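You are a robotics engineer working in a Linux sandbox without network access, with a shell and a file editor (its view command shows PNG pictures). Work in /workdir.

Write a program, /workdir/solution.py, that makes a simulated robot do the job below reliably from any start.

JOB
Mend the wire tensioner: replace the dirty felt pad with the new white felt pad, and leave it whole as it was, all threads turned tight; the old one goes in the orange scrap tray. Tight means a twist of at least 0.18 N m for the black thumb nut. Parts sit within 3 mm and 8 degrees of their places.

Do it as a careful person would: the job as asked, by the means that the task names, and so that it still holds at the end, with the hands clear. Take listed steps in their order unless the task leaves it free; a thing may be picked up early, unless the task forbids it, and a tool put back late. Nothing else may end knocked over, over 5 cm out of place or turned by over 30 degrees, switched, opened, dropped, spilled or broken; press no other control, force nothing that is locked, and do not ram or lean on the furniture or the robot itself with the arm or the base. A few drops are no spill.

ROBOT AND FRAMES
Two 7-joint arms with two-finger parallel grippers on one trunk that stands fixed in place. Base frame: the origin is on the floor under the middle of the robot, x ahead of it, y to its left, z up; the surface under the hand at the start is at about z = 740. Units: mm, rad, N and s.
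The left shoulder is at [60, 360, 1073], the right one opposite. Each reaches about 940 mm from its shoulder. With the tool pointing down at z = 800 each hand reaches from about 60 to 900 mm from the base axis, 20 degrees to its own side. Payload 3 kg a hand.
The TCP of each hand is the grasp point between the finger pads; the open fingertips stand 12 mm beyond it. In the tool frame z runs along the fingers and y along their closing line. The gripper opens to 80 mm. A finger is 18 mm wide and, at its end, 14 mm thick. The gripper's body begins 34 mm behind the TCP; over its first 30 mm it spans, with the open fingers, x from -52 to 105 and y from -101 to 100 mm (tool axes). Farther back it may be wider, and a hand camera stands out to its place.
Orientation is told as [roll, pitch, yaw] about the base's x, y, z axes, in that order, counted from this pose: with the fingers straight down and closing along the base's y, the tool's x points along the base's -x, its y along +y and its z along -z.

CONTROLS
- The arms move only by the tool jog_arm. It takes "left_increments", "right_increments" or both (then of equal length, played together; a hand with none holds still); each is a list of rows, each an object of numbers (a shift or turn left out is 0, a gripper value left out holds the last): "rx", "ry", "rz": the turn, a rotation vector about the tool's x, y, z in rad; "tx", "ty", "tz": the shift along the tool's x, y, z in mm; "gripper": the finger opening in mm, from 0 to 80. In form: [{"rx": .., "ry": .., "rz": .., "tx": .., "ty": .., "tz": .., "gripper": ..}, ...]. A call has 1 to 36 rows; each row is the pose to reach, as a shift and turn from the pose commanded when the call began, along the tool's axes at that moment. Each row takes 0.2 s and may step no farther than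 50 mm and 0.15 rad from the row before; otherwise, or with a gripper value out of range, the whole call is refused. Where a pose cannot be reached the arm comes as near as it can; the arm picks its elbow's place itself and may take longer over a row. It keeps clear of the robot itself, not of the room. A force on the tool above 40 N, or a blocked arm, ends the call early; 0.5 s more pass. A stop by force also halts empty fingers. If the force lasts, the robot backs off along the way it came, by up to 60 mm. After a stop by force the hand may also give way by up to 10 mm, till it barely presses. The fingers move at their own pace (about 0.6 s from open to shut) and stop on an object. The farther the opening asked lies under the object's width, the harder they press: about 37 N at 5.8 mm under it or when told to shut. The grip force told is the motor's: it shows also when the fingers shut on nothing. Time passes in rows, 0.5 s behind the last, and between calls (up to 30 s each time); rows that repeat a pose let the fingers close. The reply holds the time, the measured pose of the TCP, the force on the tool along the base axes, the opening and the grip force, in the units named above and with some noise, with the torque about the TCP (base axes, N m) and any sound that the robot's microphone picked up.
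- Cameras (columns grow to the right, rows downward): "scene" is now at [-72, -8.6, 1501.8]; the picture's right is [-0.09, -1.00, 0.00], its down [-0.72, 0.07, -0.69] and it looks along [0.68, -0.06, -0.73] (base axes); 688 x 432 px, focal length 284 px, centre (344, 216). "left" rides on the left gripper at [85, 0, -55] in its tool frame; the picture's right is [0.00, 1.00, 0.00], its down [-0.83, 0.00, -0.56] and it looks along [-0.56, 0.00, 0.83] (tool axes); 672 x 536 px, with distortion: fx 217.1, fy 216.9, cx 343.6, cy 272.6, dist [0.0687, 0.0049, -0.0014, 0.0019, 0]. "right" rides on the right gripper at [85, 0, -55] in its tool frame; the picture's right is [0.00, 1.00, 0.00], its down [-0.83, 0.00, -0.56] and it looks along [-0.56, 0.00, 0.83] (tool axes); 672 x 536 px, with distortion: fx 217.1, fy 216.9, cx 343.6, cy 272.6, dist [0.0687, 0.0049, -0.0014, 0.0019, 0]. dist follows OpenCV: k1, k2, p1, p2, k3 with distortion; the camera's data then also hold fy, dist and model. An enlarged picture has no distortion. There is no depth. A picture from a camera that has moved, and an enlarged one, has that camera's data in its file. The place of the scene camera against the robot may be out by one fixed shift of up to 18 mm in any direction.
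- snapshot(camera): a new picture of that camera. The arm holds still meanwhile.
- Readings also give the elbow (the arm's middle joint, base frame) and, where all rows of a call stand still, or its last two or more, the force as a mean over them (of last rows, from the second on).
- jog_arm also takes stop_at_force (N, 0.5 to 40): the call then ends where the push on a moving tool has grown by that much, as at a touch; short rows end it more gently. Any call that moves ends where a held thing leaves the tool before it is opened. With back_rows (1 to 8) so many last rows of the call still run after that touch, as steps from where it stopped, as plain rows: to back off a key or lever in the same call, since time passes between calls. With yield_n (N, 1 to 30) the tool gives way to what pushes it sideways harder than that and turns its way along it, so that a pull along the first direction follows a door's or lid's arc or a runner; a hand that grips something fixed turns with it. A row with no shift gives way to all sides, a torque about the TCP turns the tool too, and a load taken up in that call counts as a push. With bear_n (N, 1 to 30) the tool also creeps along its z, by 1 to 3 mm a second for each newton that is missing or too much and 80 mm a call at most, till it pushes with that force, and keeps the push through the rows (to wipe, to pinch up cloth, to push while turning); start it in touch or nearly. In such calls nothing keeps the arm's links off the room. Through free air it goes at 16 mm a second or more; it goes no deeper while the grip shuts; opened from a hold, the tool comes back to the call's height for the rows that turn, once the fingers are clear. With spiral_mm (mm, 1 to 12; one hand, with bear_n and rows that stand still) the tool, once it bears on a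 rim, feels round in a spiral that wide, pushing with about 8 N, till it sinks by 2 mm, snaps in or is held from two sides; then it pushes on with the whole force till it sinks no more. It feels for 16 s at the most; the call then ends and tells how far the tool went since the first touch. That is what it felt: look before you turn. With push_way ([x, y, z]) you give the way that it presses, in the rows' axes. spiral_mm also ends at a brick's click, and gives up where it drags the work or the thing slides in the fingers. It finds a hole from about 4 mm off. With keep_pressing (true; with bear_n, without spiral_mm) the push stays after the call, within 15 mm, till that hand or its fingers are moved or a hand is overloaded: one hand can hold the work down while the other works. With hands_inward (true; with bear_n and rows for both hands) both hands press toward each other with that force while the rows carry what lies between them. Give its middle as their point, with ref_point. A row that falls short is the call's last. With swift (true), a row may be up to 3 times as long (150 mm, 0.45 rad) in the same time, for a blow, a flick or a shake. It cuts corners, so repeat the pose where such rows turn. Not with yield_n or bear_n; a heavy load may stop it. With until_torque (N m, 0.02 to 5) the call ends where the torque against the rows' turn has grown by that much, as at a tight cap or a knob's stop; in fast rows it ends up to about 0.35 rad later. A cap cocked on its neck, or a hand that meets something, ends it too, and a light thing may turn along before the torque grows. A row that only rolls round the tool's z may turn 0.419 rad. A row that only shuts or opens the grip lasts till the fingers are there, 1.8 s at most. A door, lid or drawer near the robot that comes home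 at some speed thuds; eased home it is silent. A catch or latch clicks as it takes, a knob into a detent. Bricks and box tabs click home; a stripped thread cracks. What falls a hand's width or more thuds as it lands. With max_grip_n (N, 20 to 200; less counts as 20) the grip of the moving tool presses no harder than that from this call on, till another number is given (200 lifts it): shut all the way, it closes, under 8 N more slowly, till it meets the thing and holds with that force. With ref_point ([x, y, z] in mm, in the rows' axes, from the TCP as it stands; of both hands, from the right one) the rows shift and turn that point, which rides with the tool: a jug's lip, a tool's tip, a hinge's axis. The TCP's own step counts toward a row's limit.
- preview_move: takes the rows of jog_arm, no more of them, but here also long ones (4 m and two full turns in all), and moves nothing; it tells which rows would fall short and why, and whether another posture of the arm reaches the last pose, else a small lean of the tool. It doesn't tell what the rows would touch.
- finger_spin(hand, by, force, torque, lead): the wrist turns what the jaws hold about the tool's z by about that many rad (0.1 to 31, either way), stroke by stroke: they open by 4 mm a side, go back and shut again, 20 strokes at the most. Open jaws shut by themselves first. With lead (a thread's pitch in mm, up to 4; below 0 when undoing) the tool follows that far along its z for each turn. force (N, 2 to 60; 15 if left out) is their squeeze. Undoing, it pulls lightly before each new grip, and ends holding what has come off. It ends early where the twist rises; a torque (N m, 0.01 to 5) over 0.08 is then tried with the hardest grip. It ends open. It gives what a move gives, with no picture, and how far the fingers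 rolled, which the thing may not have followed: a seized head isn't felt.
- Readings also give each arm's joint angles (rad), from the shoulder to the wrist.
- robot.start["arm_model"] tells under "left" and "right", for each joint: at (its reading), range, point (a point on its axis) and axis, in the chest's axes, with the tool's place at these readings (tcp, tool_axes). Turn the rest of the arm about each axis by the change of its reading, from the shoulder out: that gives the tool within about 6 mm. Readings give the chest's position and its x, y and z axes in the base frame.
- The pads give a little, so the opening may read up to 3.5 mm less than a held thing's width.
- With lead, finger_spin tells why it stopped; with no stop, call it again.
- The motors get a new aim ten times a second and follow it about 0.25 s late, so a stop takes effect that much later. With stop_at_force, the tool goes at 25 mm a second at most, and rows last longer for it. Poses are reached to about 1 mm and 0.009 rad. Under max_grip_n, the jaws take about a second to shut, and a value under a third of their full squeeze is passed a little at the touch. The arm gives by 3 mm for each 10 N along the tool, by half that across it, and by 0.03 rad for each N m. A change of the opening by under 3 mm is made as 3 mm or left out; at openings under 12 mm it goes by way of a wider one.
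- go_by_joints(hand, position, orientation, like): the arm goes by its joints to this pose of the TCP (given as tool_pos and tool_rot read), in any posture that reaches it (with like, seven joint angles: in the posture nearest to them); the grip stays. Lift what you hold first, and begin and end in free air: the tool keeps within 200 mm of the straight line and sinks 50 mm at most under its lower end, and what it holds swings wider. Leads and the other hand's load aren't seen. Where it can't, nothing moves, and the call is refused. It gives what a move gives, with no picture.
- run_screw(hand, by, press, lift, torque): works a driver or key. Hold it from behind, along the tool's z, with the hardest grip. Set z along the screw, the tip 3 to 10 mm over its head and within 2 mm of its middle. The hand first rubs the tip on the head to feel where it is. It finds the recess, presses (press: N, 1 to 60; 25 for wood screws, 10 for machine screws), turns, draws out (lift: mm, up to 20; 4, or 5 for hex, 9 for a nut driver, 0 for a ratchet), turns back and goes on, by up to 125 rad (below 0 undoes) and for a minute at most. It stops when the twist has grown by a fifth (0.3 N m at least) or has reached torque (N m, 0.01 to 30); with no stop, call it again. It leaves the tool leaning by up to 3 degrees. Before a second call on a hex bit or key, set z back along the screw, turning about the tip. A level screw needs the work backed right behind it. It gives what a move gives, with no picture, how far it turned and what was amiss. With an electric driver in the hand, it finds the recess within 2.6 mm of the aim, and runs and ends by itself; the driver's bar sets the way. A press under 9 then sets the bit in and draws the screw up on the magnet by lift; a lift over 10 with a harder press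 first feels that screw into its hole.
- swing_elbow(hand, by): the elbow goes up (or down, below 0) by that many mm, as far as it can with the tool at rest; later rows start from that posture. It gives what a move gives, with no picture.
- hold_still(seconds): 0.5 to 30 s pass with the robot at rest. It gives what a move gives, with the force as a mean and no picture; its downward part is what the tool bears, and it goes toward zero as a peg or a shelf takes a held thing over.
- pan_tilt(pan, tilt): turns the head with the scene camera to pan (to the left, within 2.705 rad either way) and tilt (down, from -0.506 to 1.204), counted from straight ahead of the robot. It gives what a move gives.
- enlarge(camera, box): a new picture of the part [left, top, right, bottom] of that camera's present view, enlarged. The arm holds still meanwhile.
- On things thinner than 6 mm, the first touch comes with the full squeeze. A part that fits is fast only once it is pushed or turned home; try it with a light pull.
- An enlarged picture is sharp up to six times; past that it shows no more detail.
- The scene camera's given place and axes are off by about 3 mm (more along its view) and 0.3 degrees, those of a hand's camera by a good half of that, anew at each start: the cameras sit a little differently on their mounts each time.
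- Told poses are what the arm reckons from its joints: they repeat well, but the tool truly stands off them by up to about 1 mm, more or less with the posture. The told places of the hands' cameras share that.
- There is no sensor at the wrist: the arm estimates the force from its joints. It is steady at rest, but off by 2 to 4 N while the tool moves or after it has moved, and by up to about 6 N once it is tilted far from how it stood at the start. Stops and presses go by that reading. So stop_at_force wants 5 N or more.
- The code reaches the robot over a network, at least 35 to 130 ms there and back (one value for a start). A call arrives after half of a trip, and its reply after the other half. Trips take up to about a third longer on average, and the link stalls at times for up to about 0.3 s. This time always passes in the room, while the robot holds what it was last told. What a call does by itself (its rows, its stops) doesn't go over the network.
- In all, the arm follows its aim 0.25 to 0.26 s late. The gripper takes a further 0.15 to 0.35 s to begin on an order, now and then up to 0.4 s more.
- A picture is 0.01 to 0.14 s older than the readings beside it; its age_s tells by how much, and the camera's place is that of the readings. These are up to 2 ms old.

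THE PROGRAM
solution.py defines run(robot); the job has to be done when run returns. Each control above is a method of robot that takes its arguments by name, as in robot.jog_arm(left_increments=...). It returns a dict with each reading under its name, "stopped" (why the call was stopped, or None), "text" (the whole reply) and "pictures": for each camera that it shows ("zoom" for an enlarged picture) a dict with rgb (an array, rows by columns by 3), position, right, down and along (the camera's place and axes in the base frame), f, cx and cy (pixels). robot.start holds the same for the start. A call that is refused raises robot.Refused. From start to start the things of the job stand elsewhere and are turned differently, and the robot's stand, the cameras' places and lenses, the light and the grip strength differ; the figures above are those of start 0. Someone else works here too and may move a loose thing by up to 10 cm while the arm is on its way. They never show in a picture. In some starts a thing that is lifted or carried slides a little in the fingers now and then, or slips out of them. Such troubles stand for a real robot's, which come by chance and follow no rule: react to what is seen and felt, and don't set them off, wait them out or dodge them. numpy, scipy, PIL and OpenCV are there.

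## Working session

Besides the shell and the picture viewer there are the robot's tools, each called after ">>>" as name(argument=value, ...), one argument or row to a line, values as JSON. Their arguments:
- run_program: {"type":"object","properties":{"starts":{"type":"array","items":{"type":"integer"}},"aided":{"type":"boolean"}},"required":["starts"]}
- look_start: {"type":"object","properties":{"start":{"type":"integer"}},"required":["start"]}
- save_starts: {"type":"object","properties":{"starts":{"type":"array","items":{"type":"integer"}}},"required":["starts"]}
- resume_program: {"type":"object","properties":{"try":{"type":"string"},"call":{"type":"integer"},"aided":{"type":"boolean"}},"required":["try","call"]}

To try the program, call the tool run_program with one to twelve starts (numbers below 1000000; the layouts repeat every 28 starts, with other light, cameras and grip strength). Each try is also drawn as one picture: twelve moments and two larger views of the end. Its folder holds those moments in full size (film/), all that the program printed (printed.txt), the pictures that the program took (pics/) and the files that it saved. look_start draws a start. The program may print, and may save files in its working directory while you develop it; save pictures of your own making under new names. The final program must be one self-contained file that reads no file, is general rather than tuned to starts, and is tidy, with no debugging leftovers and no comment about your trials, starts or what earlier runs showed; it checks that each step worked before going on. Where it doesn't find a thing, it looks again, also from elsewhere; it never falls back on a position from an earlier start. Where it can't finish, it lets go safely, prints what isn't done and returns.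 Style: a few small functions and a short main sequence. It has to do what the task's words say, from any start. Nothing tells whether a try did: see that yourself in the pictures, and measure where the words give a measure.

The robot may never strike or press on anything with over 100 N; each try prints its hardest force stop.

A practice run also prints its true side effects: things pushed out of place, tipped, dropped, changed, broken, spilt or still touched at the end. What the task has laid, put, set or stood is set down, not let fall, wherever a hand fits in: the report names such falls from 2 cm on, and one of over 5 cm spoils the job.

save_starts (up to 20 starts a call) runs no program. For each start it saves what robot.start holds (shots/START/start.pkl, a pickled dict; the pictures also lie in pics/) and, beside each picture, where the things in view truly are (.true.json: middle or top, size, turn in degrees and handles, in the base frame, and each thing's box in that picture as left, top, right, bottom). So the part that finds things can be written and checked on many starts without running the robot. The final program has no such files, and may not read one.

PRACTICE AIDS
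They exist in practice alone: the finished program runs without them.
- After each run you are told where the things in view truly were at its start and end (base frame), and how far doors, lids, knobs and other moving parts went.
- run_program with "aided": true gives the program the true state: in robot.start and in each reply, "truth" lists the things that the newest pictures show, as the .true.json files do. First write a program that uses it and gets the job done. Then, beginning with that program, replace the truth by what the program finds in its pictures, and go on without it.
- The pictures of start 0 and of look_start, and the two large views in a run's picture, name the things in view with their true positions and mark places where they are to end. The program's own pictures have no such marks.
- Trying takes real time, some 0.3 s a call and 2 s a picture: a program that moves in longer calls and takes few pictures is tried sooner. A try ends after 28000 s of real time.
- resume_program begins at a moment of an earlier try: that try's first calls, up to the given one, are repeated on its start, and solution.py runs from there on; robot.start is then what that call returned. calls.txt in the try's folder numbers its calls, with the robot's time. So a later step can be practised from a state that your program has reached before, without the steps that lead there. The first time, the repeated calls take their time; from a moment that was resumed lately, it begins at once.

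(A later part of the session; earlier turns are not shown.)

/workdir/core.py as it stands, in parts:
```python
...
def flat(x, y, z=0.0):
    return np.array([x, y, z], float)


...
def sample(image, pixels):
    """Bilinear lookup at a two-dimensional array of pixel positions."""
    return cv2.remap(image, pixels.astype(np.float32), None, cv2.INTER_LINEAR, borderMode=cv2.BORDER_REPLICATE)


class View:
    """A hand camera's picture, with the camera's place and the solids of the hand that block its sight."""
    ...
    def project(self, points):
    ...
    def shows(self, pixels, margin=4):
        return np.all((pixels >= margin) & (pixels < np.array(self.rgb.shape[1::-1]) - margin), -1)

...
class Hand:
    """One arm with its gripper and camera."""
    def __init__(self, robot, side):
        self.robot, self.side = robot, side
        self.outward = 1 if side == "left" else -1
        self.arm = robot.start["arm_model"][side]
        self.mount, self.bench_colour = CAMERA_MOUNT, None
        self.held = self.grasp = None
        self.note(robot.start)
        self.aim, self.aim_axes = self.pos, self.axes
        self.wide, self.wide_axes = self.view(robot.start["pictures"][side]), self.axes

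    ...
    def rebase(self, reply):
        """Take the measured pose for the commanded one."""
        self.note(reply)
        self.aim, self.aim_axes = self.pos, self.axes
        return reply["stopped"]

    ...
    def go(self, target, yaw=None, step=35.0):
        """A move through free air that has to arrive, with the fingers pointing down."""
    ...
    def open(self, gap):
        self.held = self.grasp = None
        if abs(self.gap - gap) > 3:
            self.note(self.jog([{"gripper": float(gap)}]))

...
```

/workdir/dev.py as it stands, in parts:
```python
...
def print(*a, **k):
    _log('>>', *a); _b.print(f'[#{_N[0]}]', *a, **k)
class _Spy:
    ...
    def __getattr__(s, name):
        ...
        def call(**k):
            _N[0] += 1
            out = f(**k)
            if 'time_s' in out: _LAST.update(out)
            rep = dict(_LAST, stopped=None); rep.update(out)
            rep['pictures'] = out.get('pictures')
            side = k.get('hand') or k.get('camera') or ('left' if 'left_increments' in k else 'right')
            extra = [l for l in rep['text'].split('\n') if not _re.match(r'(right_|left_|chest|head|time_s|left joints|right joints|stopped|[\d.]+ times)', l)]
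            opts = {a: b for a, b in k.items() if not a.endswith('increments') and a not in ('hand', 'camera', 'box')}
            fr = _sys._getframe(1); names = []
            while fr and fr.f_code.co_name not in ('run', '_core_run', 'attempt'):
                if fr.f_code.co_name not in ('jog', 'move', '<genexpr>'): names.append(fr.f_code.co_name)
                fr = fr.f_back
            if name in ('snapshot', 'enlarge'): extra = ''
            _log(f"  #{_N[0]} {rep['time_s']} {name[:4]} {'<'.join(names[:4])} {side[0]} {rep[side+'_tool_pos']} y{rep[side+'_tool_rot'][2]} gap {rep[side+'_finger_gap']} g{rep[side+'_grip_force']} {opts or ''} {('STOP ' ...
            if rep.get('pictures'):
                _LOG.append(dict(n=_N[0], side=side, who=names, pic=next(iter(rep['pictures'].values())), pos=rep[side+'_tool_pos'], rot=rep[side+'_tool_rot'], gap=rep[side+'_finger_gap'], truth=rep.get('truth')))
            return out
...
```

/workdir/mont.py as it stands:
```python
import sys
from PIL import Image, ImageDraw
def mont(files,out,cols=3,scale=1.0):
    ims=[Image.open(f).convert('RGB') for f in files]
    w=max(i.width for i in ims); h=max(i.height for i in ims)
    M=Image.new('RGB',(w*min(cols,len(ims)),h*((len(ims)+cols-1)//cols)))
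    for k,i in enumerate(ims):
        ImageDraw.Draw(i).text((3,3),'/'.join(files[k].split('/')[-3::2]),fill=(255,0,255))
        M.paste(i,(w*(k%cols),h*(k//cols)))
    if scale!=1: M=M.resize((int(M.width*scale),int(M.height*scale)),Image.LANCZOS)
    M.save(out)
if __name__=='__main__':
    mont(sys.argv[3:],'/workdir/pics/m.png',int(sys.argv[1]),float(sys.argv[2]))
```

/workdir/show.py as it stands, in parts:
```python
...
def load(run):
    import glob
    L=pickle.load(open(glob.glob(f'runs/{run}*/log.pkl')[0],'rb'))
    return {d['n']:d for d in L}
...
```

View /workdir/runs/016_start17/film.png

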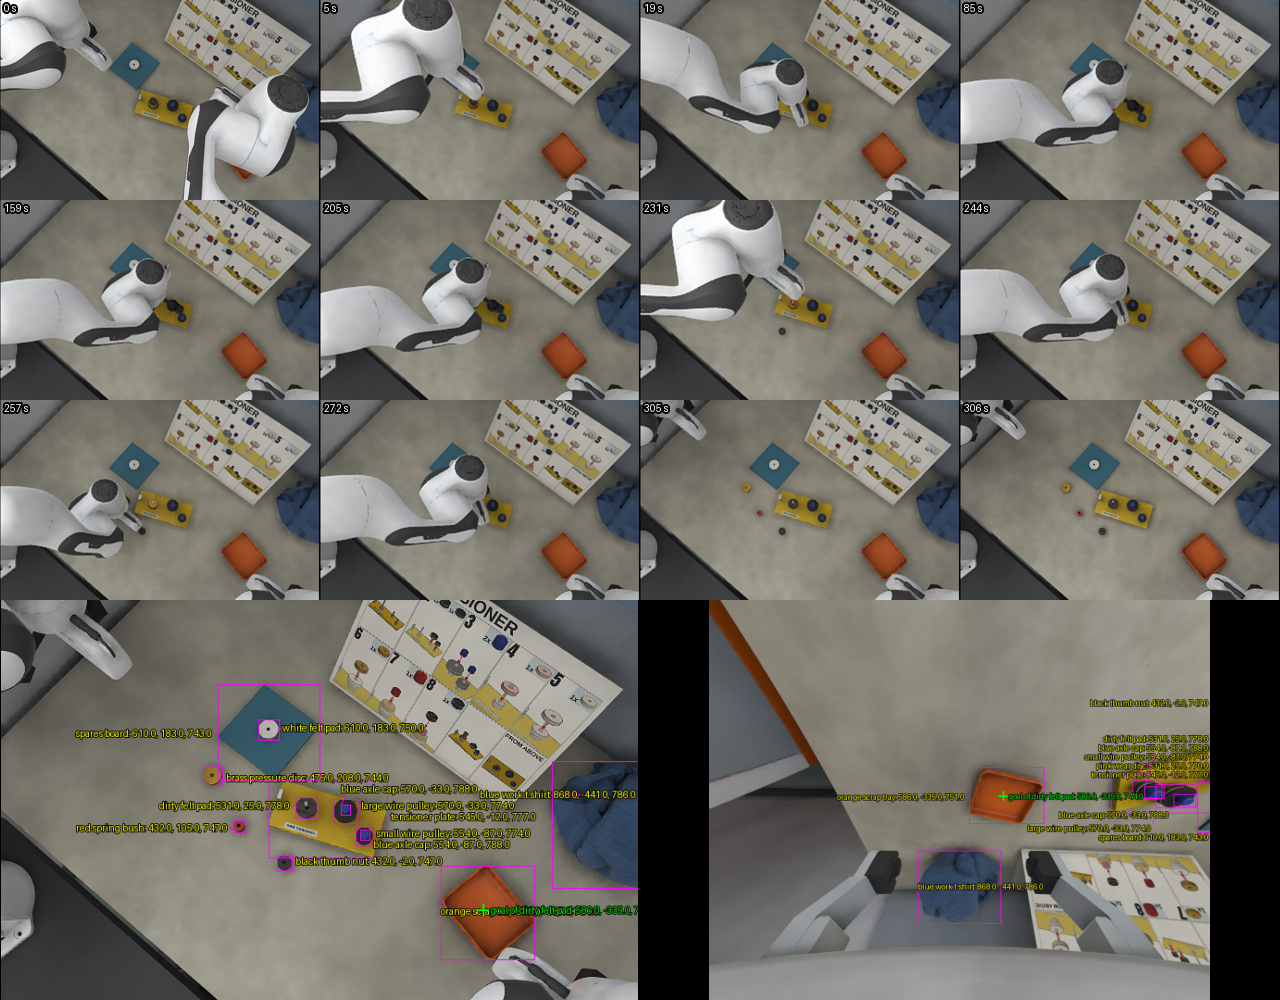

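```bash
cd /workdir; ls runs/016_start17/film shots/17/pics; python3 - <<'E'
import pickle,numpy as np
for s in range(28):
    d=pickle.load(open(f'shots/{s}/start.pkl','rb'))
    print(s,d['left_tool_pos'],d['left_elbow'],d['right_tool_pos'],d['right_elbow'], np.round(d['pictures']['scene']['position']), d['chest position'])
E
python3 mont.py 3 0.8 shots/17/pics/000_scene.png shots/17/pics/000_left.png shots/17/pics/000_right.png shots/0/pics/000_scene.png shots/0/pics/000_left.png shots/22/pics/000_left.png
```

```text
runs/016_start17/film:
00_0s.png
01_5s.png
02_19s.png
03_85s.png
04_159s.png
05_205s.png
06_231s.png
07_244s.png
08_257s.png
09_272s.png
10_305s.png
11_306s.png

shots/17/pics:
000_left.json
000_left.png
000_left.true.json
000_right.json
000_right.png
000_right.true.json
000_scene.json
000_scene.png
000_scene.true.json
0 [592.2, 372.8, 993.3] [157.1, 361.9, 1385.0] [591.0, -195.0, 1015.4] [165.1, -329.9, 1381.1] [ -72.   -9. 1502.] [0.0, 0.0, 1073.0]
1 [592.5, 246.9, 1018.1] [155.0, 341.0, 1385.0] [450.3, -251.3, 994.0] [36.0, -354.1, 1399.0] [ 230.  -70. 1676.] [0.1, -0.1, 1073.0]
2 [587.9, 240.4, 1100.3] [128.1, 343.0, 1391.9] [586.5, -268.9, 1084.4] [126.1, -346.8, 1393.0] [ 378.  -59. 1689.] [-0.2, 0.0, 1072.9]
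3 [549.9, 264.1, 1013.5] [118.1, 346.9, 1394.0] [594.4, -179.9, 1077.8] [150.9, -330.0, 1384.9] [ 384.  -80. 1695.] [-0.0, -0.0, 1072.9]
4 [591.3, 241.8, 1054.4] [141.9, 342.1, 1389.2] [525.0, -292.0, 1061.8] [70.1, -352.9, 1399.0] [ 304. -129. 1738.] [-0.1, 0.1, 1072.9]
5 [559.7, 242.5, 1088.6] [104.1, 346.2, 1395.9] [523.5, -236.6, 1007.5] [101.1, -344.9, 1397.0] [ 395. -195. 1675.] [0.1, 0.0, 1072.9]
6 [562.0, 361.6, 1070.3] [100.1, 359.0, 1397.0] [656.5, -207.7, 1073.8] [200.8, -328.0, 1366.0] [ 151. -523. 1196.] [0.1, 0.1, 1073.1]
7 [526.9, 185.6, 1076.0] [91.0, 343.9, 1398.0] [510.9, -321.7, 1031.4] [65.9, -353.1, 1399.0] [  65. -570. 1218.] [-0.1, 0.1, 1073.0]
8 [562.2, 115.0, 1096.5] [139.0, 321.9, 1387.8] [530.5, -338.6, 1062.1] [72.9, -358.9, 1399.0] [ 249.  -50. 1669.] [0.1, -0.1, 1073.0]
9 [625.7, 167.4, 1006.1] [200.9, 316.0, 1364.0] [440.0, -310.4, 1091.7] [-29.0, -355.9, 1387.0] [ 123.  -96. 1739.] [-0.0, -0.0, 1073.1]
10 [500.6, 195.8, 1018.7] [85.9, 345.0, 1398.0] [506.6, -191.2, 1079.8] [69.2, -348.0, 1399.1] [ 139. -736. 1824.] [0.1, 0.0, 1073.0]
11 [611.1, 103.6, 1079.9] [184.9, 306.0, 1370.1] [433.3, -347.1, 1081.0] [-35.0, -363.9, 1384.8] [ 453. -336. 1700.] [0.1, -0.2, 1073.2]
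12 [481.8, 56.7, 1034.9] [115.0, 319.1, 1392.0] [463.7, -402.0, 996.5] [37.0, -356.0, 1398.8] [ 221.  -40. 1758.] [-0.1, 0.1, 1072.9]
13 [660.7, 115.5, 1034.1] [230.0, 296.0, 1345.1] [467.5, -295.0, 1069.5] [9.1, -357.1, 1396.0] [ 419. -226. 1658.] [0.1, -0.0, 1072.9]
14 [552.8, 320.8, 1056.9] [96.0, 353.8, 1398.0] [520.1, -152.3, 1057.0] [102.0, -338.0, 1395.9] [ 294.   86. 1699.] [0.1, -0.1, 1072.8]
15 [495.6, 233.4, 1067.5] [49.9, 348.0, 1399.0] [629.2, -279.7, 1096.3] [160.9, -345.9, 1382.9] [ 488.  550. 1532.] [0.0, 0.1, 1073.0]
16 [508.6, 286.5, 1054.9] [57.1, 351.8, 1399.0] [600.4, -194.1, 1056.3] [159.0, -331.0, 1383.0] [ 386.  -80. 1722.] [0.1, 0.0, 1072.8]
17 [479.0, 216.7, 1046.3] [47.0, 351.1, 1398.9] [589.9, -229.3, 1014.3] [158.2, -337.0, 1384.2] [ 370. -142. 1724.] [-0.1, -0.2, 1073.0]
18 [519.3, 152.6, 1062.4] [99.0, 339.0, 1396.7] [525.1, -235.8, 1048.5] [85.0, -348.2, 1397.8] [ 277.  -91. 1671.] [-0.0, -0.1, 1073.2]
19 [595.2, 247.2, 1052.7] [146.1, 342.1, 1388.0] [569.7, -314.3, 1074.2] [108.0, -353.9, 1396.0] [ -76.    4. 1496.] [0.1, 0.1, 1073.1]
20 [573.9, 182.3, 1007.2] [157.0, 329.1, 1383.0] [565.1, -348.4, 1015.7] [123.0, -359.0, 1393.0] [ 247.  -59. 1696.] [0.1, 0.0, 1072.9]
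21 [631.4, 251.6, 1086.6] [168.9, 340.9, 1380.0] [510.9, -156.3, 994.9] [118.0, -332.0, 1393.0] [ 474. -201. 1670.] [-0.1, 0.2, 1073.0]
22 [641.9, 158.8, 1031.9] [207.0, 312.8, 1361.0] [548.7, -396.3, 991.2] [121.0, -363.8, 1394.0] [ 318. -208. 1698.] [-0.1, 0.0, 1072.9]
23 [571.7, 145.7, 1047.0] [149.1, 323.8, 1384.9] [492.5, -288.2, 1100.3] [27.1, -355.9, 1398.1] [ 370. -108. 1720.] [0.0, 0.1, 1073.1]
24 [524.5, 119.1, 1088.8] [108.0, 333.0, 1395.1] [424.3, -303.0, 1022.1] [-18.9, -360.0, 1390.0] [ 340.  -47. 1765.] [-0.2, 0.1, 1073.0]
25 [487.4, 288.7, 1039.0] [43.0, 353.0, 1399.0] [660.2, -201.0, 991.7] [226.9, -322.0, 1351.0] [ 206. -223. 1604.] [-0.2, -0.1, 1072.9]
26 [647.3, 201.9, 1041.2] [202.0, 327.0, 1365.1] [534.6, -304.3, 1020.5] [95.0, -351.9, 1398.1] [ 369.  -58. 1673.] [0.1, 0.1, 1073.1]
27 [526.8, 274.0, 1099.2] [64.1, 352.1, 1398.9] [502.4, -264.1, 1082.4] [46.0, -354.1, 1399.0] [ 367.  -84. 1696.] [0.1, -0.0, 1073.0]
```

View /workdir/pics/m.png

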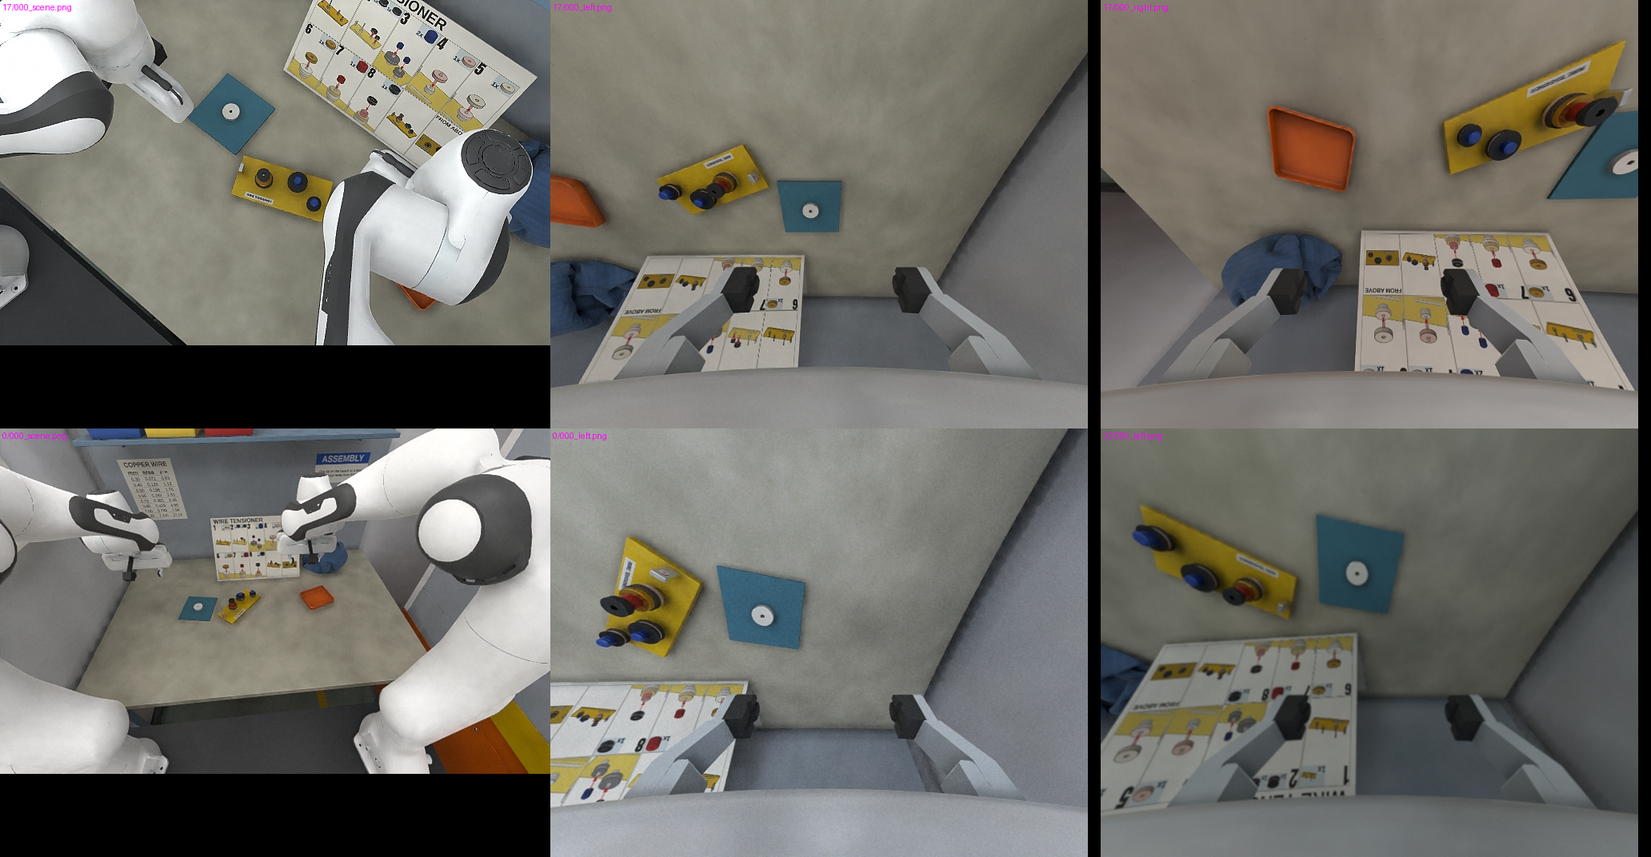

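```bash
cd /workdir; cat > t9.py <<'E'
from show import *
ims=[]
for s in range(28):
    d=pickle.load(open(f'shots/{s}/start.pkl','rb'))
    p=d['pictures']['left']; v=View(p,np.array(p['position']),[])
    ys=np.arange(300,800,2.); xs=np.arange(450,800,10.)
    P=np.stack(np.broadcast_arrays(xs[:,None],ys[None,:],740.),-1)
    pix=v.project(P); c=np.log(sample(v.rgb,pix)+4); ok=v.shows(pix)&(pix[...,1]<325)
    b=np.where(ok,c[...,2]-c[...,1],np.nan); prof=np.nanmedian(b,0)
    g=np.nan_to_num(prof[6:]-prof[:-6]); g[ys[3:-3]<440]=0
    print(s,ys[3:-3][g.argmax()],round(g.max(),2),end=' | ')
E
python3 t9.py 2>/dev/null; python3 - <<'E'
s=open('dev.py').read()
s=s.replace("g{rep[side+'_grip_force']} ","g{rep[side+'_grip_force']} E{[int(v) for v in rep[side+'_elbow']]} ")
open('dev.py','w').write(s)
import pickle,numpy as np
d=pickle.load(open('shots/17/start.pkl','rb')); print(); print(d['arm_model']['left'])
E
cat core.py dev.py > solution.py; python3 show.py 016_start22 178 188 177 016_start13 126 016_start20 177 2>&1 | tail -1;  awk '/#150 /,/#160 /' runs/016_start22/log.txt | cut -c1-200; grep -B2 -A2 " NO " runs/016_start13/log.txt | cut -c1-200;  grep -B1 -A2 "bush NO " runs/016_start20/log.txt | cut -c1-200
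```

```text
0 624.0 0.12 | 1 624.0 0.12 | 2 632.0 0.12 | 3 684.0 0.12 | 4 628.0 0.12 | 5 676.0 0.11 | 6 680.0 0.13 | 7 632.0 0.12 | 8 574.0 0.11 | 9 626.0 0.13 | 10 576.0 0.13 | 11 532.0 0.11 | 12 580.0 0.12 | 13 574.0 0.12 | 14 682.0 0.12 | 15 736.0 0.11 | 16 632.0 0.11 | 17 576.0 0.12 | 18 630.0 0.11 | 19 678.0 0.11 | 20 578.0 0.12 | 21 680.0 0.11 | 22 528.0 0.11 | 23 578.0 0.12 | 24 682.0 0.12 | 25 730.0 0.13 | 26 580.0 0.13 | 27 676.0 0.11 | 
{'at': [0.185, -0.2885, 0.13893, 2.44922, 0.04765, 0.97896, 0.29217], 'range': [[-2.86234, 2.86234], [-1.72788, 1.72788], [-2.86234, 2.86234], [0.10472, 3.03687], [-2.86234, 2.86234], [-0.57596, 3.12414], [-3.64774, 2.07694]], 'point': [[60.0, 360.0, 0.0], [60.0, 360.0, 0.0], [-28.4, 376.5, 302.9], [46.5, 350.9, 326.2], [394.6, 242.3, 180.3], [394.6, 242.3, 180.3], [478.9, 217.0, 73.2]], 'axis': [[0.0, 0.0, -1.0], [0.1839, 0.9829, 0.0], [0.2796, -0.0523, -0.9587], [0.3127, 0.949, 0.0394], [-0.7947, 0.2387, 0.5581], [0.2875, 0.9578, -0.0001], [0.0002, 0.0001, 1.0]], 'slides': [False, False, False, False, False, False, False], 'tcp': [478.9, 216.9, -26.8], 'tool_axes': [[-1.0, -0.0005, 0.0002], [-0.0004, 1.0, -0.0001], [-0.0002, -0.0001, -1.0]]}
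KeyError: 178
  #150 410.4 enla zoom<sightings<find<put_on l [505.8, -64.0, 940.3] y0.003 gap 53.6 g0.1   
     part brass pressure disc NO [673.19 -20.89 742.48] d[-4.81 -0.89 -1.52] tilt 0.0 share 0.15 col 1.00 TRUE [431.0, -27.0, 744.0] tilt 0 z[740.0, 749.0]
  #151 413.3 jog_ go<travel<survey<views l [490.1, 60.3, 1100.0] y0.003 gap 53.6 g0.2   
  #152 413.3 snap look<survey<views<sightings l [490.1, 60.3, 1100.0] y0.003 gap 53.6 g0.2   
  #153 413.3 enla zoom<sightings<find<put_on l [490.1, 60.3, 1100.0] y0.003 gap 53.6 g0.2   
     part brass pressure disc NO [432.44 -26.54 743.8 ] d[ 0.44 -0.54 -0.2 ] tilt 0.0 share 0.47 col 1.00 TRUE [431.0, -27.0, 744.0] tilt 0 z[740.0, 749.0]
  #154 413.3 enla zoom<sightings<find<put_on l [490.1, 60.3, 1100.0] y0.003 gap 53.6 g0.2   
     part brass pressure disc NO [ 661.12 -105.24  743.08] d[-6.88 -1.24 -0.92] tilt 0.0 share 0.16 col 0.94 TRUE [431.0, -27.0, 744.0] tilt 0 z[740.0, 749.0]
  #155 413.3 enla zoom<sightings<find<put_on l [490.1, 60.3, 1100.0] y0.003 gap 53.6 g0.2   
     part brass pressure disc NO [ 568.95 -155.95  743.43] d[ 0.95  4.05 -0.57] tilt 0.0 share 0.20 col 0.92 TRUE [431.0, -27.0, 744.0] tilt 0 z[740.0, 749.0]
  #156 413.3 enla zoom<sightings<find<put_on l [490.1, 60.3, 1100.0] y0.003 gap 53.6 g0.2   
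     part brass pressure disc NO [692.61 -38.48 742.9 ] d[-5.39  3.52 -1.1 ] tilt 0.0 share 0.21 col 1.00 TRUE [431.0, -27.0, 744.0] tilt 0 z[740.0, 749.0]
  #157 416.1 jog_ go<travel<survey<views l [599.6, 60.3, 999.4] y-0.004 gap 53.6 g0.0   
  #158 416.1 snap look<survey<views<sightings l [599.6, 60.3, 999.4] y-0.004 gap 53.6 g0.0   
  #159 416.1 enla zoom<sightings<find<put_on l [599.6, 60.3, 999.4] y-0.004 gap 53.6 g0.0   
     part brass pressure disc NO [ 624.74 -182.37  743.33] d[-3.26  1.63 -0.67] tilt 0.0 share 0.21 col 1.00 TRUE [431.0, -27.0, 744.0] tilt 0 z[740.0, 749.0]
  #160 416.1 enla zoom<sightings<find<put_on l [599.6, 60.3, 999.4] y-0.004 gap 53.6 g0.0   
  #123 371.2 enla zoom<view_post<locate_post<slide_on l [685.5, -90.1, 850.2] y-0.133 gap 30.2 g19.3   
  #124 371.2 enla zoom<measure_grasp<view_post<locate_post l [685.5, -90.1, 850.2] y-0.133 gap 30.2 g19.3   
     part white felt pad NO [685.95 -89.89 836.36] d[0.   0.04 0.  ] tilt 0.5 share 0.16 col 0.74 TRUE [686.0, -90.0, 839.0] tilt 1 z[834.0, 844.0]
     part white felt pad ok [684.72 -89.99 834.98] d[-1.23 -0.06 -1.38] tilt 1.7 share 0.97 col 0.76 TRUE [686.0, -90.0, 839.0] tilt 1 z[834.0, 844.0]
     post n1 ok [685.01 -91.04 740.29] d[-0.48 -0.73 -0.02] share 0.87 stack [-0.01  0.01  0.  ] 0.89 TRUE [685.0, -91.0, 770.0] tilt 0 z[766.0, 774.0]
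  #173 451.0 enla zoom<measure_grasp<view_post<locate_post l [553.0, 25.8, 850.1] y-0.782 gap 19.2 g31.6   
     part red spring bush NO [552.81  26.01 836.63] d[-0.02 -0.03  0.  ] tilt 0.5 share 0.09 col 1.00 TRUE [553.0, 26.0, 845.0] tilt 0 z[838.0, 852.0]
     part red spring bush ok [552.92  26.31 837.71] d[0.09 0.27 1.08] tilt 0.6 share 1.00 col 1.00 TRUE [553.0, 26.0, 845.0] tilt 0 z[838.0, 852.0]
     post n3 ok [552.65  25.91 739.85] d[-0.3   0.12  0.01] share 0.93 stack [0.12 0.07 0.  ] 0.77 TRUE [553.0, 26.0, 770.0] tilt 0 z[766.0, 774.0]
```

>>> run_program(
  starts=[17],
  aided=true,
)

```text
start 17: the program ran to its end; ended at 335 s after 100 calls; force stops 0; side effects: none; picture: runs/017_start17/film.png
truly, at the start (base frame, mm): tensioner plate middle [545.0, -12.0, 777.0], turned -69.0 degrees; pink wear disc middle [531.0, 25.0, 770.0], turned -69.0 degrees; white felt pad middle [610.0, 183.0, 750.0], turned -90.0 degrees; brass pressure disc middle [531.0, 25.0, 787.0], turned -69.0 degrees; red spring bush middle [531.0, 25.0, 799.0], turned -69.0 degrees; large wire pulley middle [570.0, -33.0, 774.0], turned -69.0 degrees; small wire pulley middle [554.0, -87.0, 774.0], turned -69.0 degrees; black thumb nut middle [531.0, 25.0, 813.0], turned -69.0 degrees; blue axle cap middle [570.0, -33.0, 788.0], turned -69.0 degrees; blue axle cap middle [554.0, -87.0, 788.0], turned -69.0 degrees; dirty felt pad middle [531.0, 25.0, 778.0], turned -69.0 degrees; orange scrap tray top [586.0, -335.0, 744.0], turned -104.0 degrees; orange scrap tray middle [586.0, -335.0, 751.0], turned -104.0 degrees; spares board middle [610.0, 183.0, 743.0], turned -90.0 degrees; tensioner leaflet middle [860.0, -53.0, 873.0], turned -91.0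 degrees; blue work t-shirt middle [868.0, -441.0, 786.0], its own corners (two of the hem, then the upper outer ends) [[967.0, -484.0, 742.0], [935.0, -466.0, 741.0], [965.0, -402.0, 770.0], [965.0, -416.0, 744.0]], the middle of its top edge [810.0, -419.0, 818.0], 12% lying open
truly, at the end (base frame, mm): tensioner plate middle [545.0, -12.0, 777.0], turned -69.0 degrees; pink wear disc middle [530.0, 25.0, 770.0], turned -69.0 degrees; white felt pad middle [610.0, 183.0, 750.0], turned -90.0 degrees; brass pressure disc middle [453.0, -75.0, 744.0], turned -34.0 degrees; red spring bush middle [423.0, 16.0, 747.0], turned -36.0 degrees; large wire pulley middle [570.0, -33.0, 774.0], turned -69.0 degrees; small wire pulley middle [554.0, -87.0, 774.0], turned -69.0 degrees; black thumb nut middle [431.0, 105.0, 747.0], turned -32.0 degrees; blue axle cap middle [570.0, -33.0, 788.0], turned -69.0 degrees; blue axle cap middle [554.0, -87.0, 788.0], turned -69.0 degrees; dirty felt pad middle [530.0, 25.0, 778.0], turned -69.0 degrees; orange scrap tray top [586.0, -335.0, 744.0], turned -104.0 degrees; orange scrap tray middle [586.0, -335.0, 751.0], turned -104.0 degrees; spares board middle [610.0, 183.0, 743.0], turned -90.0 degrees; blue work t-shirt middle [868.0, -441.0, 786.0], its own corners (two of the hem, then the upper outer ends) [[967.0, -484.0, 742.0], [935.0, -466.0, 741.0], [965.0, -402.0, 770.0], [965.0, -416.0, 744.0]], the middle of its top edge [810.0, -419.0, 818.0], 12% lying open
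[#69] take_off, brass pressure disc: the brass pressure disc is not in the left hand
Traceback (most recent call last):
  File "solution.py", line 966, in run
    _core_run(_Spy(robot))
    ~~~~~~~~~^^^^^^^^^^^^^
  File "solution.py", line 900, in run
    busy.rest()
    ~~~~~~~~~^^
  File "solution.py", line 554, in rest
    self.travel(flat(480, 420 * self.outward, BENCH + 260), 0.0)
    ~~~~~~~~~~~^^^^^^^^^^^^^^^^^^^^^^^^^^^^^^^^^^^^^^^^^^^^^^^^^
  File "solution.py", line 455, in travel
    self.go(flat(*target[:2], max(target[2], CARRY_HEIGHT)), yaw)
    ~~~~~~~^^^^^^^^^^^^^^^^^^^^^^^^^^^^^^^^^^^^^^^^^^^^^^^^^^^^^^
  File "solution.py", line 438, in go
    raise Trouble(f"the {self.side} hand did not reach {np.round(target)}: {stopped}")
<run_path>.Trouble: the left hand did not reach [ 480.  420. 1000.]: stopped in row 2 (left hand): the arm was blocked (forearm on something outside); the commanded pose is now the measured one
```

```bash
cd /workdir; grep -v "enla\|snap\|post n" runs/017_start17/log.txt | sed 's/{.*}//' | cut -c1-170 | awk 'NR<6 || NR%3==0 || (NR>56 && NR<72) || NR>86'
```

```text
  #1 2.2 jog_ go<travel<rest r [480.5, -419.9, 1000.0] y0.0 gap 79.9 g0.0 E[53, -369, 1399]   
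  #2 4.0 jog_ go<travel<survey<get_ready l [489.7, 59.9, 1100.0] y0.0 gap 79.9 g0.0 E[99, 321, 1395]   
  #4 5.3 jog_ open<calibrate<get_ready l [489.8, 60.2, 1100.0] y0.0 gap 59.9 g0.1 E[99, 321, 1395]   
  #6 6.5 jog_ go<travel<survey<locate_post l [489.8, 60.2, 1099.9] y0.0 gap 59.9 g0.0 E[99, 321, 1395]   
  #8 9.0 jog_ go<travel<view_post<locate_post l [531.9, 23.3, 849.7] y-0.526 gap 59.9 g0.0 E[248, 271, 1323]   
  #10 11.6 jog_ go<travel<survey<free_spot l [490.3, 59.9, 1100.5] y-0.002 gap 59.9 g0.0 E[97, 321, 1394]   
  #14 15.6 jog_ open<take_hold<fetch<take_off l [531.0, 26.0, 849.3] y-0.52 gap 41.9 g0.1 E[249, 272, 1325]   
     part black thumb nut ok [529.76  25.62 805.94] d[-0.74  0.5  -0.12] tilt 0.0 share 1.00 col 1.00 TRUE [531.0, 25.0, 813.0] tilt 0 z[806.0, 820.0]
  #20 160.4 fing spin<unscrew<fetch<take_off l [530.8, 24.9, 825.8] y1.759 gap 38.9 g0.1 E[196, 176, 1307]   ['fingers rolled: -15.708', 'strokes: 6']
  #23 208.1 jog_ go<rise<fetch<take_off l [530.4, 25.7, 850.1] y1.758 gap 24.8 g26.6 E[164, 157, 1307]   
  #26 218.6 jog_ lower<set_down<take_off l [432.0, 105.3, 758.9] y0.005 gap 24.8 g31.3 E[196, 197, 1321]  STOP  11 (left hand): the force on the tool changed by as much a
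  #29 221.9 jog_ go<rise<set_down<take_off l [432.3, 106.1, 783.4] y0.005 gap 35.8 g0.1 E[182, 211, 1337]   
  #32 227.5 jog_ lower<travel<find_at<take_off l [431.8, 105.5, 799.5] y-0.004 gap 35.8 g0.0 E[173, 222, 1347]   
  #35 231.5 jog_ go<travel<survey<free_spot l [490.9, 59.4, 1099.6] y-0.002 gap 35.8 g0.0 E[112, 339, 1395]   
  #39 235.2 jog_ go<align<take_hold<fetch l [531.6, 25.3, 849.5] y-0.518 gap 35.8 g0.0 E[193, 194, 1320]   
  #42 239.2 jog_ grip<take_hold<fetch<take_off l [531.6, 24.9, 805.6] y-0.52 gap 19.3 g31.1 E[210, 178, 1299]   
  #45 244.0 jog_ go<travel<set_down<take_off l [423.7, 16.2, 850.3] y-0.005 gap 19.1 g30.4 E[139, 213, 1352]   
  #48 253.5 jog_ lower<set_down<take_off l [424.3, 15.8, 754.7] y-0.006 gap 19.1 g30.5 E[173, 155, 1300]  STOP  4 (left hand): the force on the tool changed by as much as
  #51 257.5 jog_ go<rise<travel<find_at l [424.4, 16.0, 850.0] y-0.004 gap 30.1 g0.1 E[141, 213, 1353]   
     part red spring bush ok [423.73  15.53 739.49] d[-0.14 -0.31 -0.51] tilt 0.0 share 1.00 col 1.00 TRUE [423.0, 16.0, 747.0] tilt 0 z[740.0, 754.0]
  #58 267.9 jog_ go<travel<view_post<locate_post l [531.0, 25.9, 850.2] y-0.522 gap 30.1 g0.1 E[186, 185, 1319]   
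  #61 270.2 jog_ go<align<take_hold<fetch l [531.8, 24.9, 850.0] y-0.52 gap 50.0 g0.0 E[186, 185, 1319]   
  #64 274.2 jog_ go<align<take_hold<fetch l [530.9, 24.4, 796.7] y-0.52 gap 50.0 g0.1 E[202, 161, 1290]   
  #65 275.7 jog_ grip<take_hold<fetch<take_off l [530.9, 25.1, 797.0] y-0.52 gap 33.1 g32.1 E[201, 161, 1290]   
  #66 278.7 jog_ go<fetch<take_off l [530.9, 24.6, 837.1] y-0.52 gap 33.1 g31.3 E[189, 177, 1311]   
  #67 279.6 jog_ go<rise<fetch<take_off l [531.0, 24.9, 849.8] y-0.52 gap 33.1 g32.1 E[184, 183, 1318]   
  #68 281.6 jog_ go<travel<set_down<take_off l [481.5, 216.4, 849.8] y0.0 gap 33.1 g31.3 E[162, 270, 1369]   
  #69 285.9 jog_ lower<travel<set_down<take_off l [482.2, 216.2, 765.8] y0.0 gap 19.3 g0.2 E[215, 215, 1320]  STOP  18 (left hand): the held thing left the tool;  
>> take_off, brass pressure disc: the brass pressure disc is not in the left hand
  #70 287.0 jog_ open<recover l [482.2, 216.2, 765.8] y-0.002 gap 43.9 g0.1 E[215, 215, 1320]   
  #71 288.9 jog_ go<rise<recover l [481.7, 216.1, 850.0] y-0.002 gap 43.9 g0.1 E[161, 270, 1369]   
  #72 291.5 jog_ go<travel<survey<free_spot l [490.2, 59.9, 1099.6] y-0.002 gap 43.9 g0.1 E[118, 349, 1394]   
  #74 294.1 jog_ go<travel<view_post<locate_post l [530.9, 26.2, 849.5] y-0.524 gap 43.9 g0.0 E[180, 177, 1315]   
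     part brass pressure disc NO [531.46  25.93 782.42] d[ 0.25  0.55 -0.  ] tilt 0.0 share 0.09 col 0.14 TRUE [482.0, 215.0, 744.0] tilt 0 z[740.0, 749.0]
  #76 296.0 jog_ go<travel<views<sightings l [530.7, 25.4, 939.7] y0.003 gap 43.9 g0.1 E[150, 211, 1350]   
     part brass pressure disc ok [483.16 214.14 739.21] d[ 1.16  2.14 -4.79] tilt 0.0 share 0.94 col 1.00 TRUE [482.0, 215.0, 744.0] tilt 0 z[740.0, 749.0]
  #79 298.4 jog_ go<travel<find_at<find l [483.5, 214.5, 850.6] y0.002 gap 43.9 g0.0 E[159, 264, 1369]   
  #80 301.4 jog_ lower<travel<find_at<find l [483.5, 213.9, 798.5] y0.0 gap 43.9 g0.0 E[189, 223, 1339]   
  #83 303.3 jog_ go<align<take_hold<fetch l [482.5, 215.0, 798.6] y0.0 gap 49.9 g0.0 E[191, 224, 1340]   
  #86 307.6 jog_ grip<take_hold<fetch<take_off l [482.1, 214.8, 753.1] y0.0 gap 32.9 g31.8 E[223, 207, 1312]   
  #89 316.4 jog_ lower<travel<set_down<take_off l [453.9, -73.9, 765.8] y0.002 gap 32.6 g30.2 E[155, 112, 1263]   
  #92 322.9 jog_ open<set_down<take_off l [453.9, -74.3, 755.9] y0.0 gap 43.6 g0.1 E[159, 109, 1256]   
  #95 326.7 jog_ go<travel<find_at<take_off l [453.8, -73.9, 850.2] y0.0 gap 43.6 g0.0 E[137, 149, 1311]   
  #96 329.7 jog_ lower<travel<find_at<take_off l [454.4, -74.4, 798.5] y0.002 gap 43.6 g0.1 E[148, 125, 1282]   
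     part brass pressure disc ok [454.09 -74.47 739.33] d[-0.   -0.38 -0.67] tilt 0.0 share 1.00 col 1.00 TRUE [453.0, -75.0, 744.0] tilt 0 z[740.0, 749.0]
  #98 331.3 jog_ go<rise<rest l [453.9, -74.2, 850.2] y0.0 gap 43.6 g0.1 E[137, 149, 1310]   
  #99 334.6 jog_ go<travel<rest l [474.3, 328.0, 970.0] y-0.005 gap 43.6 g0.0 E[74, 477, 1376]  STOP  14 (left hand): the arm was blocked;  ['the left forearm leant on so
  #100 335.4 jog_ go<travel<rest l [474.0, 329.9, 970.2] y-0.007 gap 43.6 g0.0 E[74, 477, 1376]  STOP  2 (left hand): the arm was blocked (forearm on something outside); 
```

```bash
cd /workdir; grep -l "leant" runs/*/log.txt; cat > exp10.py <<'E'

def run(robot):
    h=Hand(robot,'left')
    def pr(t,r): print(t,r['time_s'],r['left_tool_pos'],r['left_tool_rot'],r['left_joint angles'],r['left_elbow'],r['stopped'],r['left_finger_gap'],[l for l in r['text'].split('\n') if 'elbow' in l and not l.startswith(('left_','right_'))])
    pr('start',robot.start)
    r=robot.swing_elbow(hand='left',by=150); pr('swing',r); h.rebase(r)
    r=robot.swing_elbow(hand='left',by=150); pr('swing',r); h.rebase(r)
    h.go(flat(432,105,850),0.0); pr('go',robot.hold_still(seconds=0.5))
    r=robot.swing_elbow(hand='left',by=150); pr('swing',r); h.rebase(r)
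    h.go(flat(490,60,1100),0.0); pr('go',robot.hold_still(seconds=0.5))
    h.go(flat(400,320,1050),0.0); pr('go',robot.hold_still(seconds=0.5))
    h.go(flat(490,60,1100),0.0); pr('go',robot.hold_still(seconds=0.5))
    r=robot.go_by_joints(hand='left',position=[490,60,1100],orientation=[0,0,0],like=[0.6,0,0,2.2,0,0.9,0.6]); pr('joints',r); h.rebase(r)
    h.go(flat(400,320,1050),0.0); pr('go',robot.hold_still(seconds=0.5))
E
cat core.py exp10.py > solution.py
```

```text
runs/016_start17/log.txt
runs/017_start17/log.txt
```

>>> resume_program(
  try="017_start17",
  call=23,
  aided=true,
)

```text
start 17: the program crashed; ended at 208 s after 0 calls; force stops 0; side effects: wt nut is still touched; picture: runs/018_start17/film.png
truly, at the start (base frame, mm): tensioner plate middle [545.0, -12.0, 777.0], turned -69.0 degrees; pink wear disc middle [531.0, 25.0, 770.0], turned -69.0 degrees; white felt pad middle [610.0, 183.0, 750.0], turned -90.0 degrees; brass pressure disc middle [531.0, 25.0, 787.0], turned -69.0 degrees; red spring bush middle [531.0, 25.0, 799.0], turned -69.0 degrees; large wire pulley middle [570.0, -33.0, 774.0], turned -69.0 degrees; small wire pulley middle [554.0, -87.0, 774.0], turned -69.0 degrees; black thumb nut middle [531.0, 25.0, 813.0], turned -69.0 degrees; blue axle cap middle [570.0, -33.0, 788.0], turned -69.0 degrees; blue axle cap middle [554.0, -87.0, 788.0], turned -69.0 degrees; dirty felt pad middle [531.0, 25.0, 778.0], turned -69.0 degrees; orange scrap tray top [586.0, -335.0, 744.0], turned -104.0 degrees; orange scrap tray middle [586.0, -335.0, 751.0], turned -104.0 degrees; spares board middle [610.0, 183.0, 743.0], turned -90.0 degrees; tensioner leaflet middle [860.0, -53.0, 873.0], turned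 -91.0 degrees; blue work t-shirt middle [868.0, -441.0, 786.0], its own corners (two of the hem, then the upper outer ends) [[967.0, -484.0, 742.0], [935.0, -466.0, 741.0], [965.0, -402.0, 770.0], [965.0, -416.0, 744.0]], the middle of its top edge [810.0, -419.0, 818.0], 12% lying open
truly, at the end (base frame, mm): tensioner plate middle [545.0, -12.0, 777.0], turned -69.0 degrees; pink wear disc middle [531.0, 25.0, 770.0], turned -69.0 degrees; white felt pad middle [610.0, 183.0, 750.0], turned -90.0 degrees; brass pressure disc middle [531.0, 25.0, 787.0], turned -69.0 degrees; red spring bush middle [531.0, 25.0, 799.0], turned -69.0 degrees; large wire pulley middle [570.0, -33.0, 774.0], turned -69.0 degrees; small wire pulley middle [554.0, -87.0, 774.0], turned -69.0 degrees; black thumb nut middle [530.0, 26.0, 841.0], turned 67.0 degrees; blue axle cap middle [570.0, -33.0, 788.0], turned -69.0 degrees; blue axle cap middle [554.0, -87.0, 788.0], turned -69.0 degrees; dirty felt pad middle [531.0, 25.0, 778.0], turned -69.0 degrees; orange scrap tray top [586.0, -335.0, 744.0], turned -104.0 degrees; spares board middle [610.0, 183.0, 743.0], turned -90.0 degrees; orange scrap tray middle [586.0, -335.0, 751.0], turned -104.0 degrees; tensioner leaflet middle [860.0, -53.0, 873.0], turned -91.0 degrees; blue work t-shirt middle [868.0, -441.0, 786.0], its own corners (two of the hem, then the upper outer ends) [[967.0, -484.0, 742.0], [935.0, -466.0, 741.0], [965.0, -402.0, 770.0], [965.0, -416.0, 744.0]], the middle of its top edge [810.0, -419.0, 818.0], 12% lying open
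Traceback (most recent call last):
  File "solution.py", line 907, in run
    h=Hand(robot,'left')
  File "solution.py", line 382, in __init__
    self.wide, self.wide_axes = self.view(robot.start["pictures"][side]), self.axes
                                          ~~~~~~~~~~~~~~~~~~~~~~~^^^^^^
KeyError: 'left'
```

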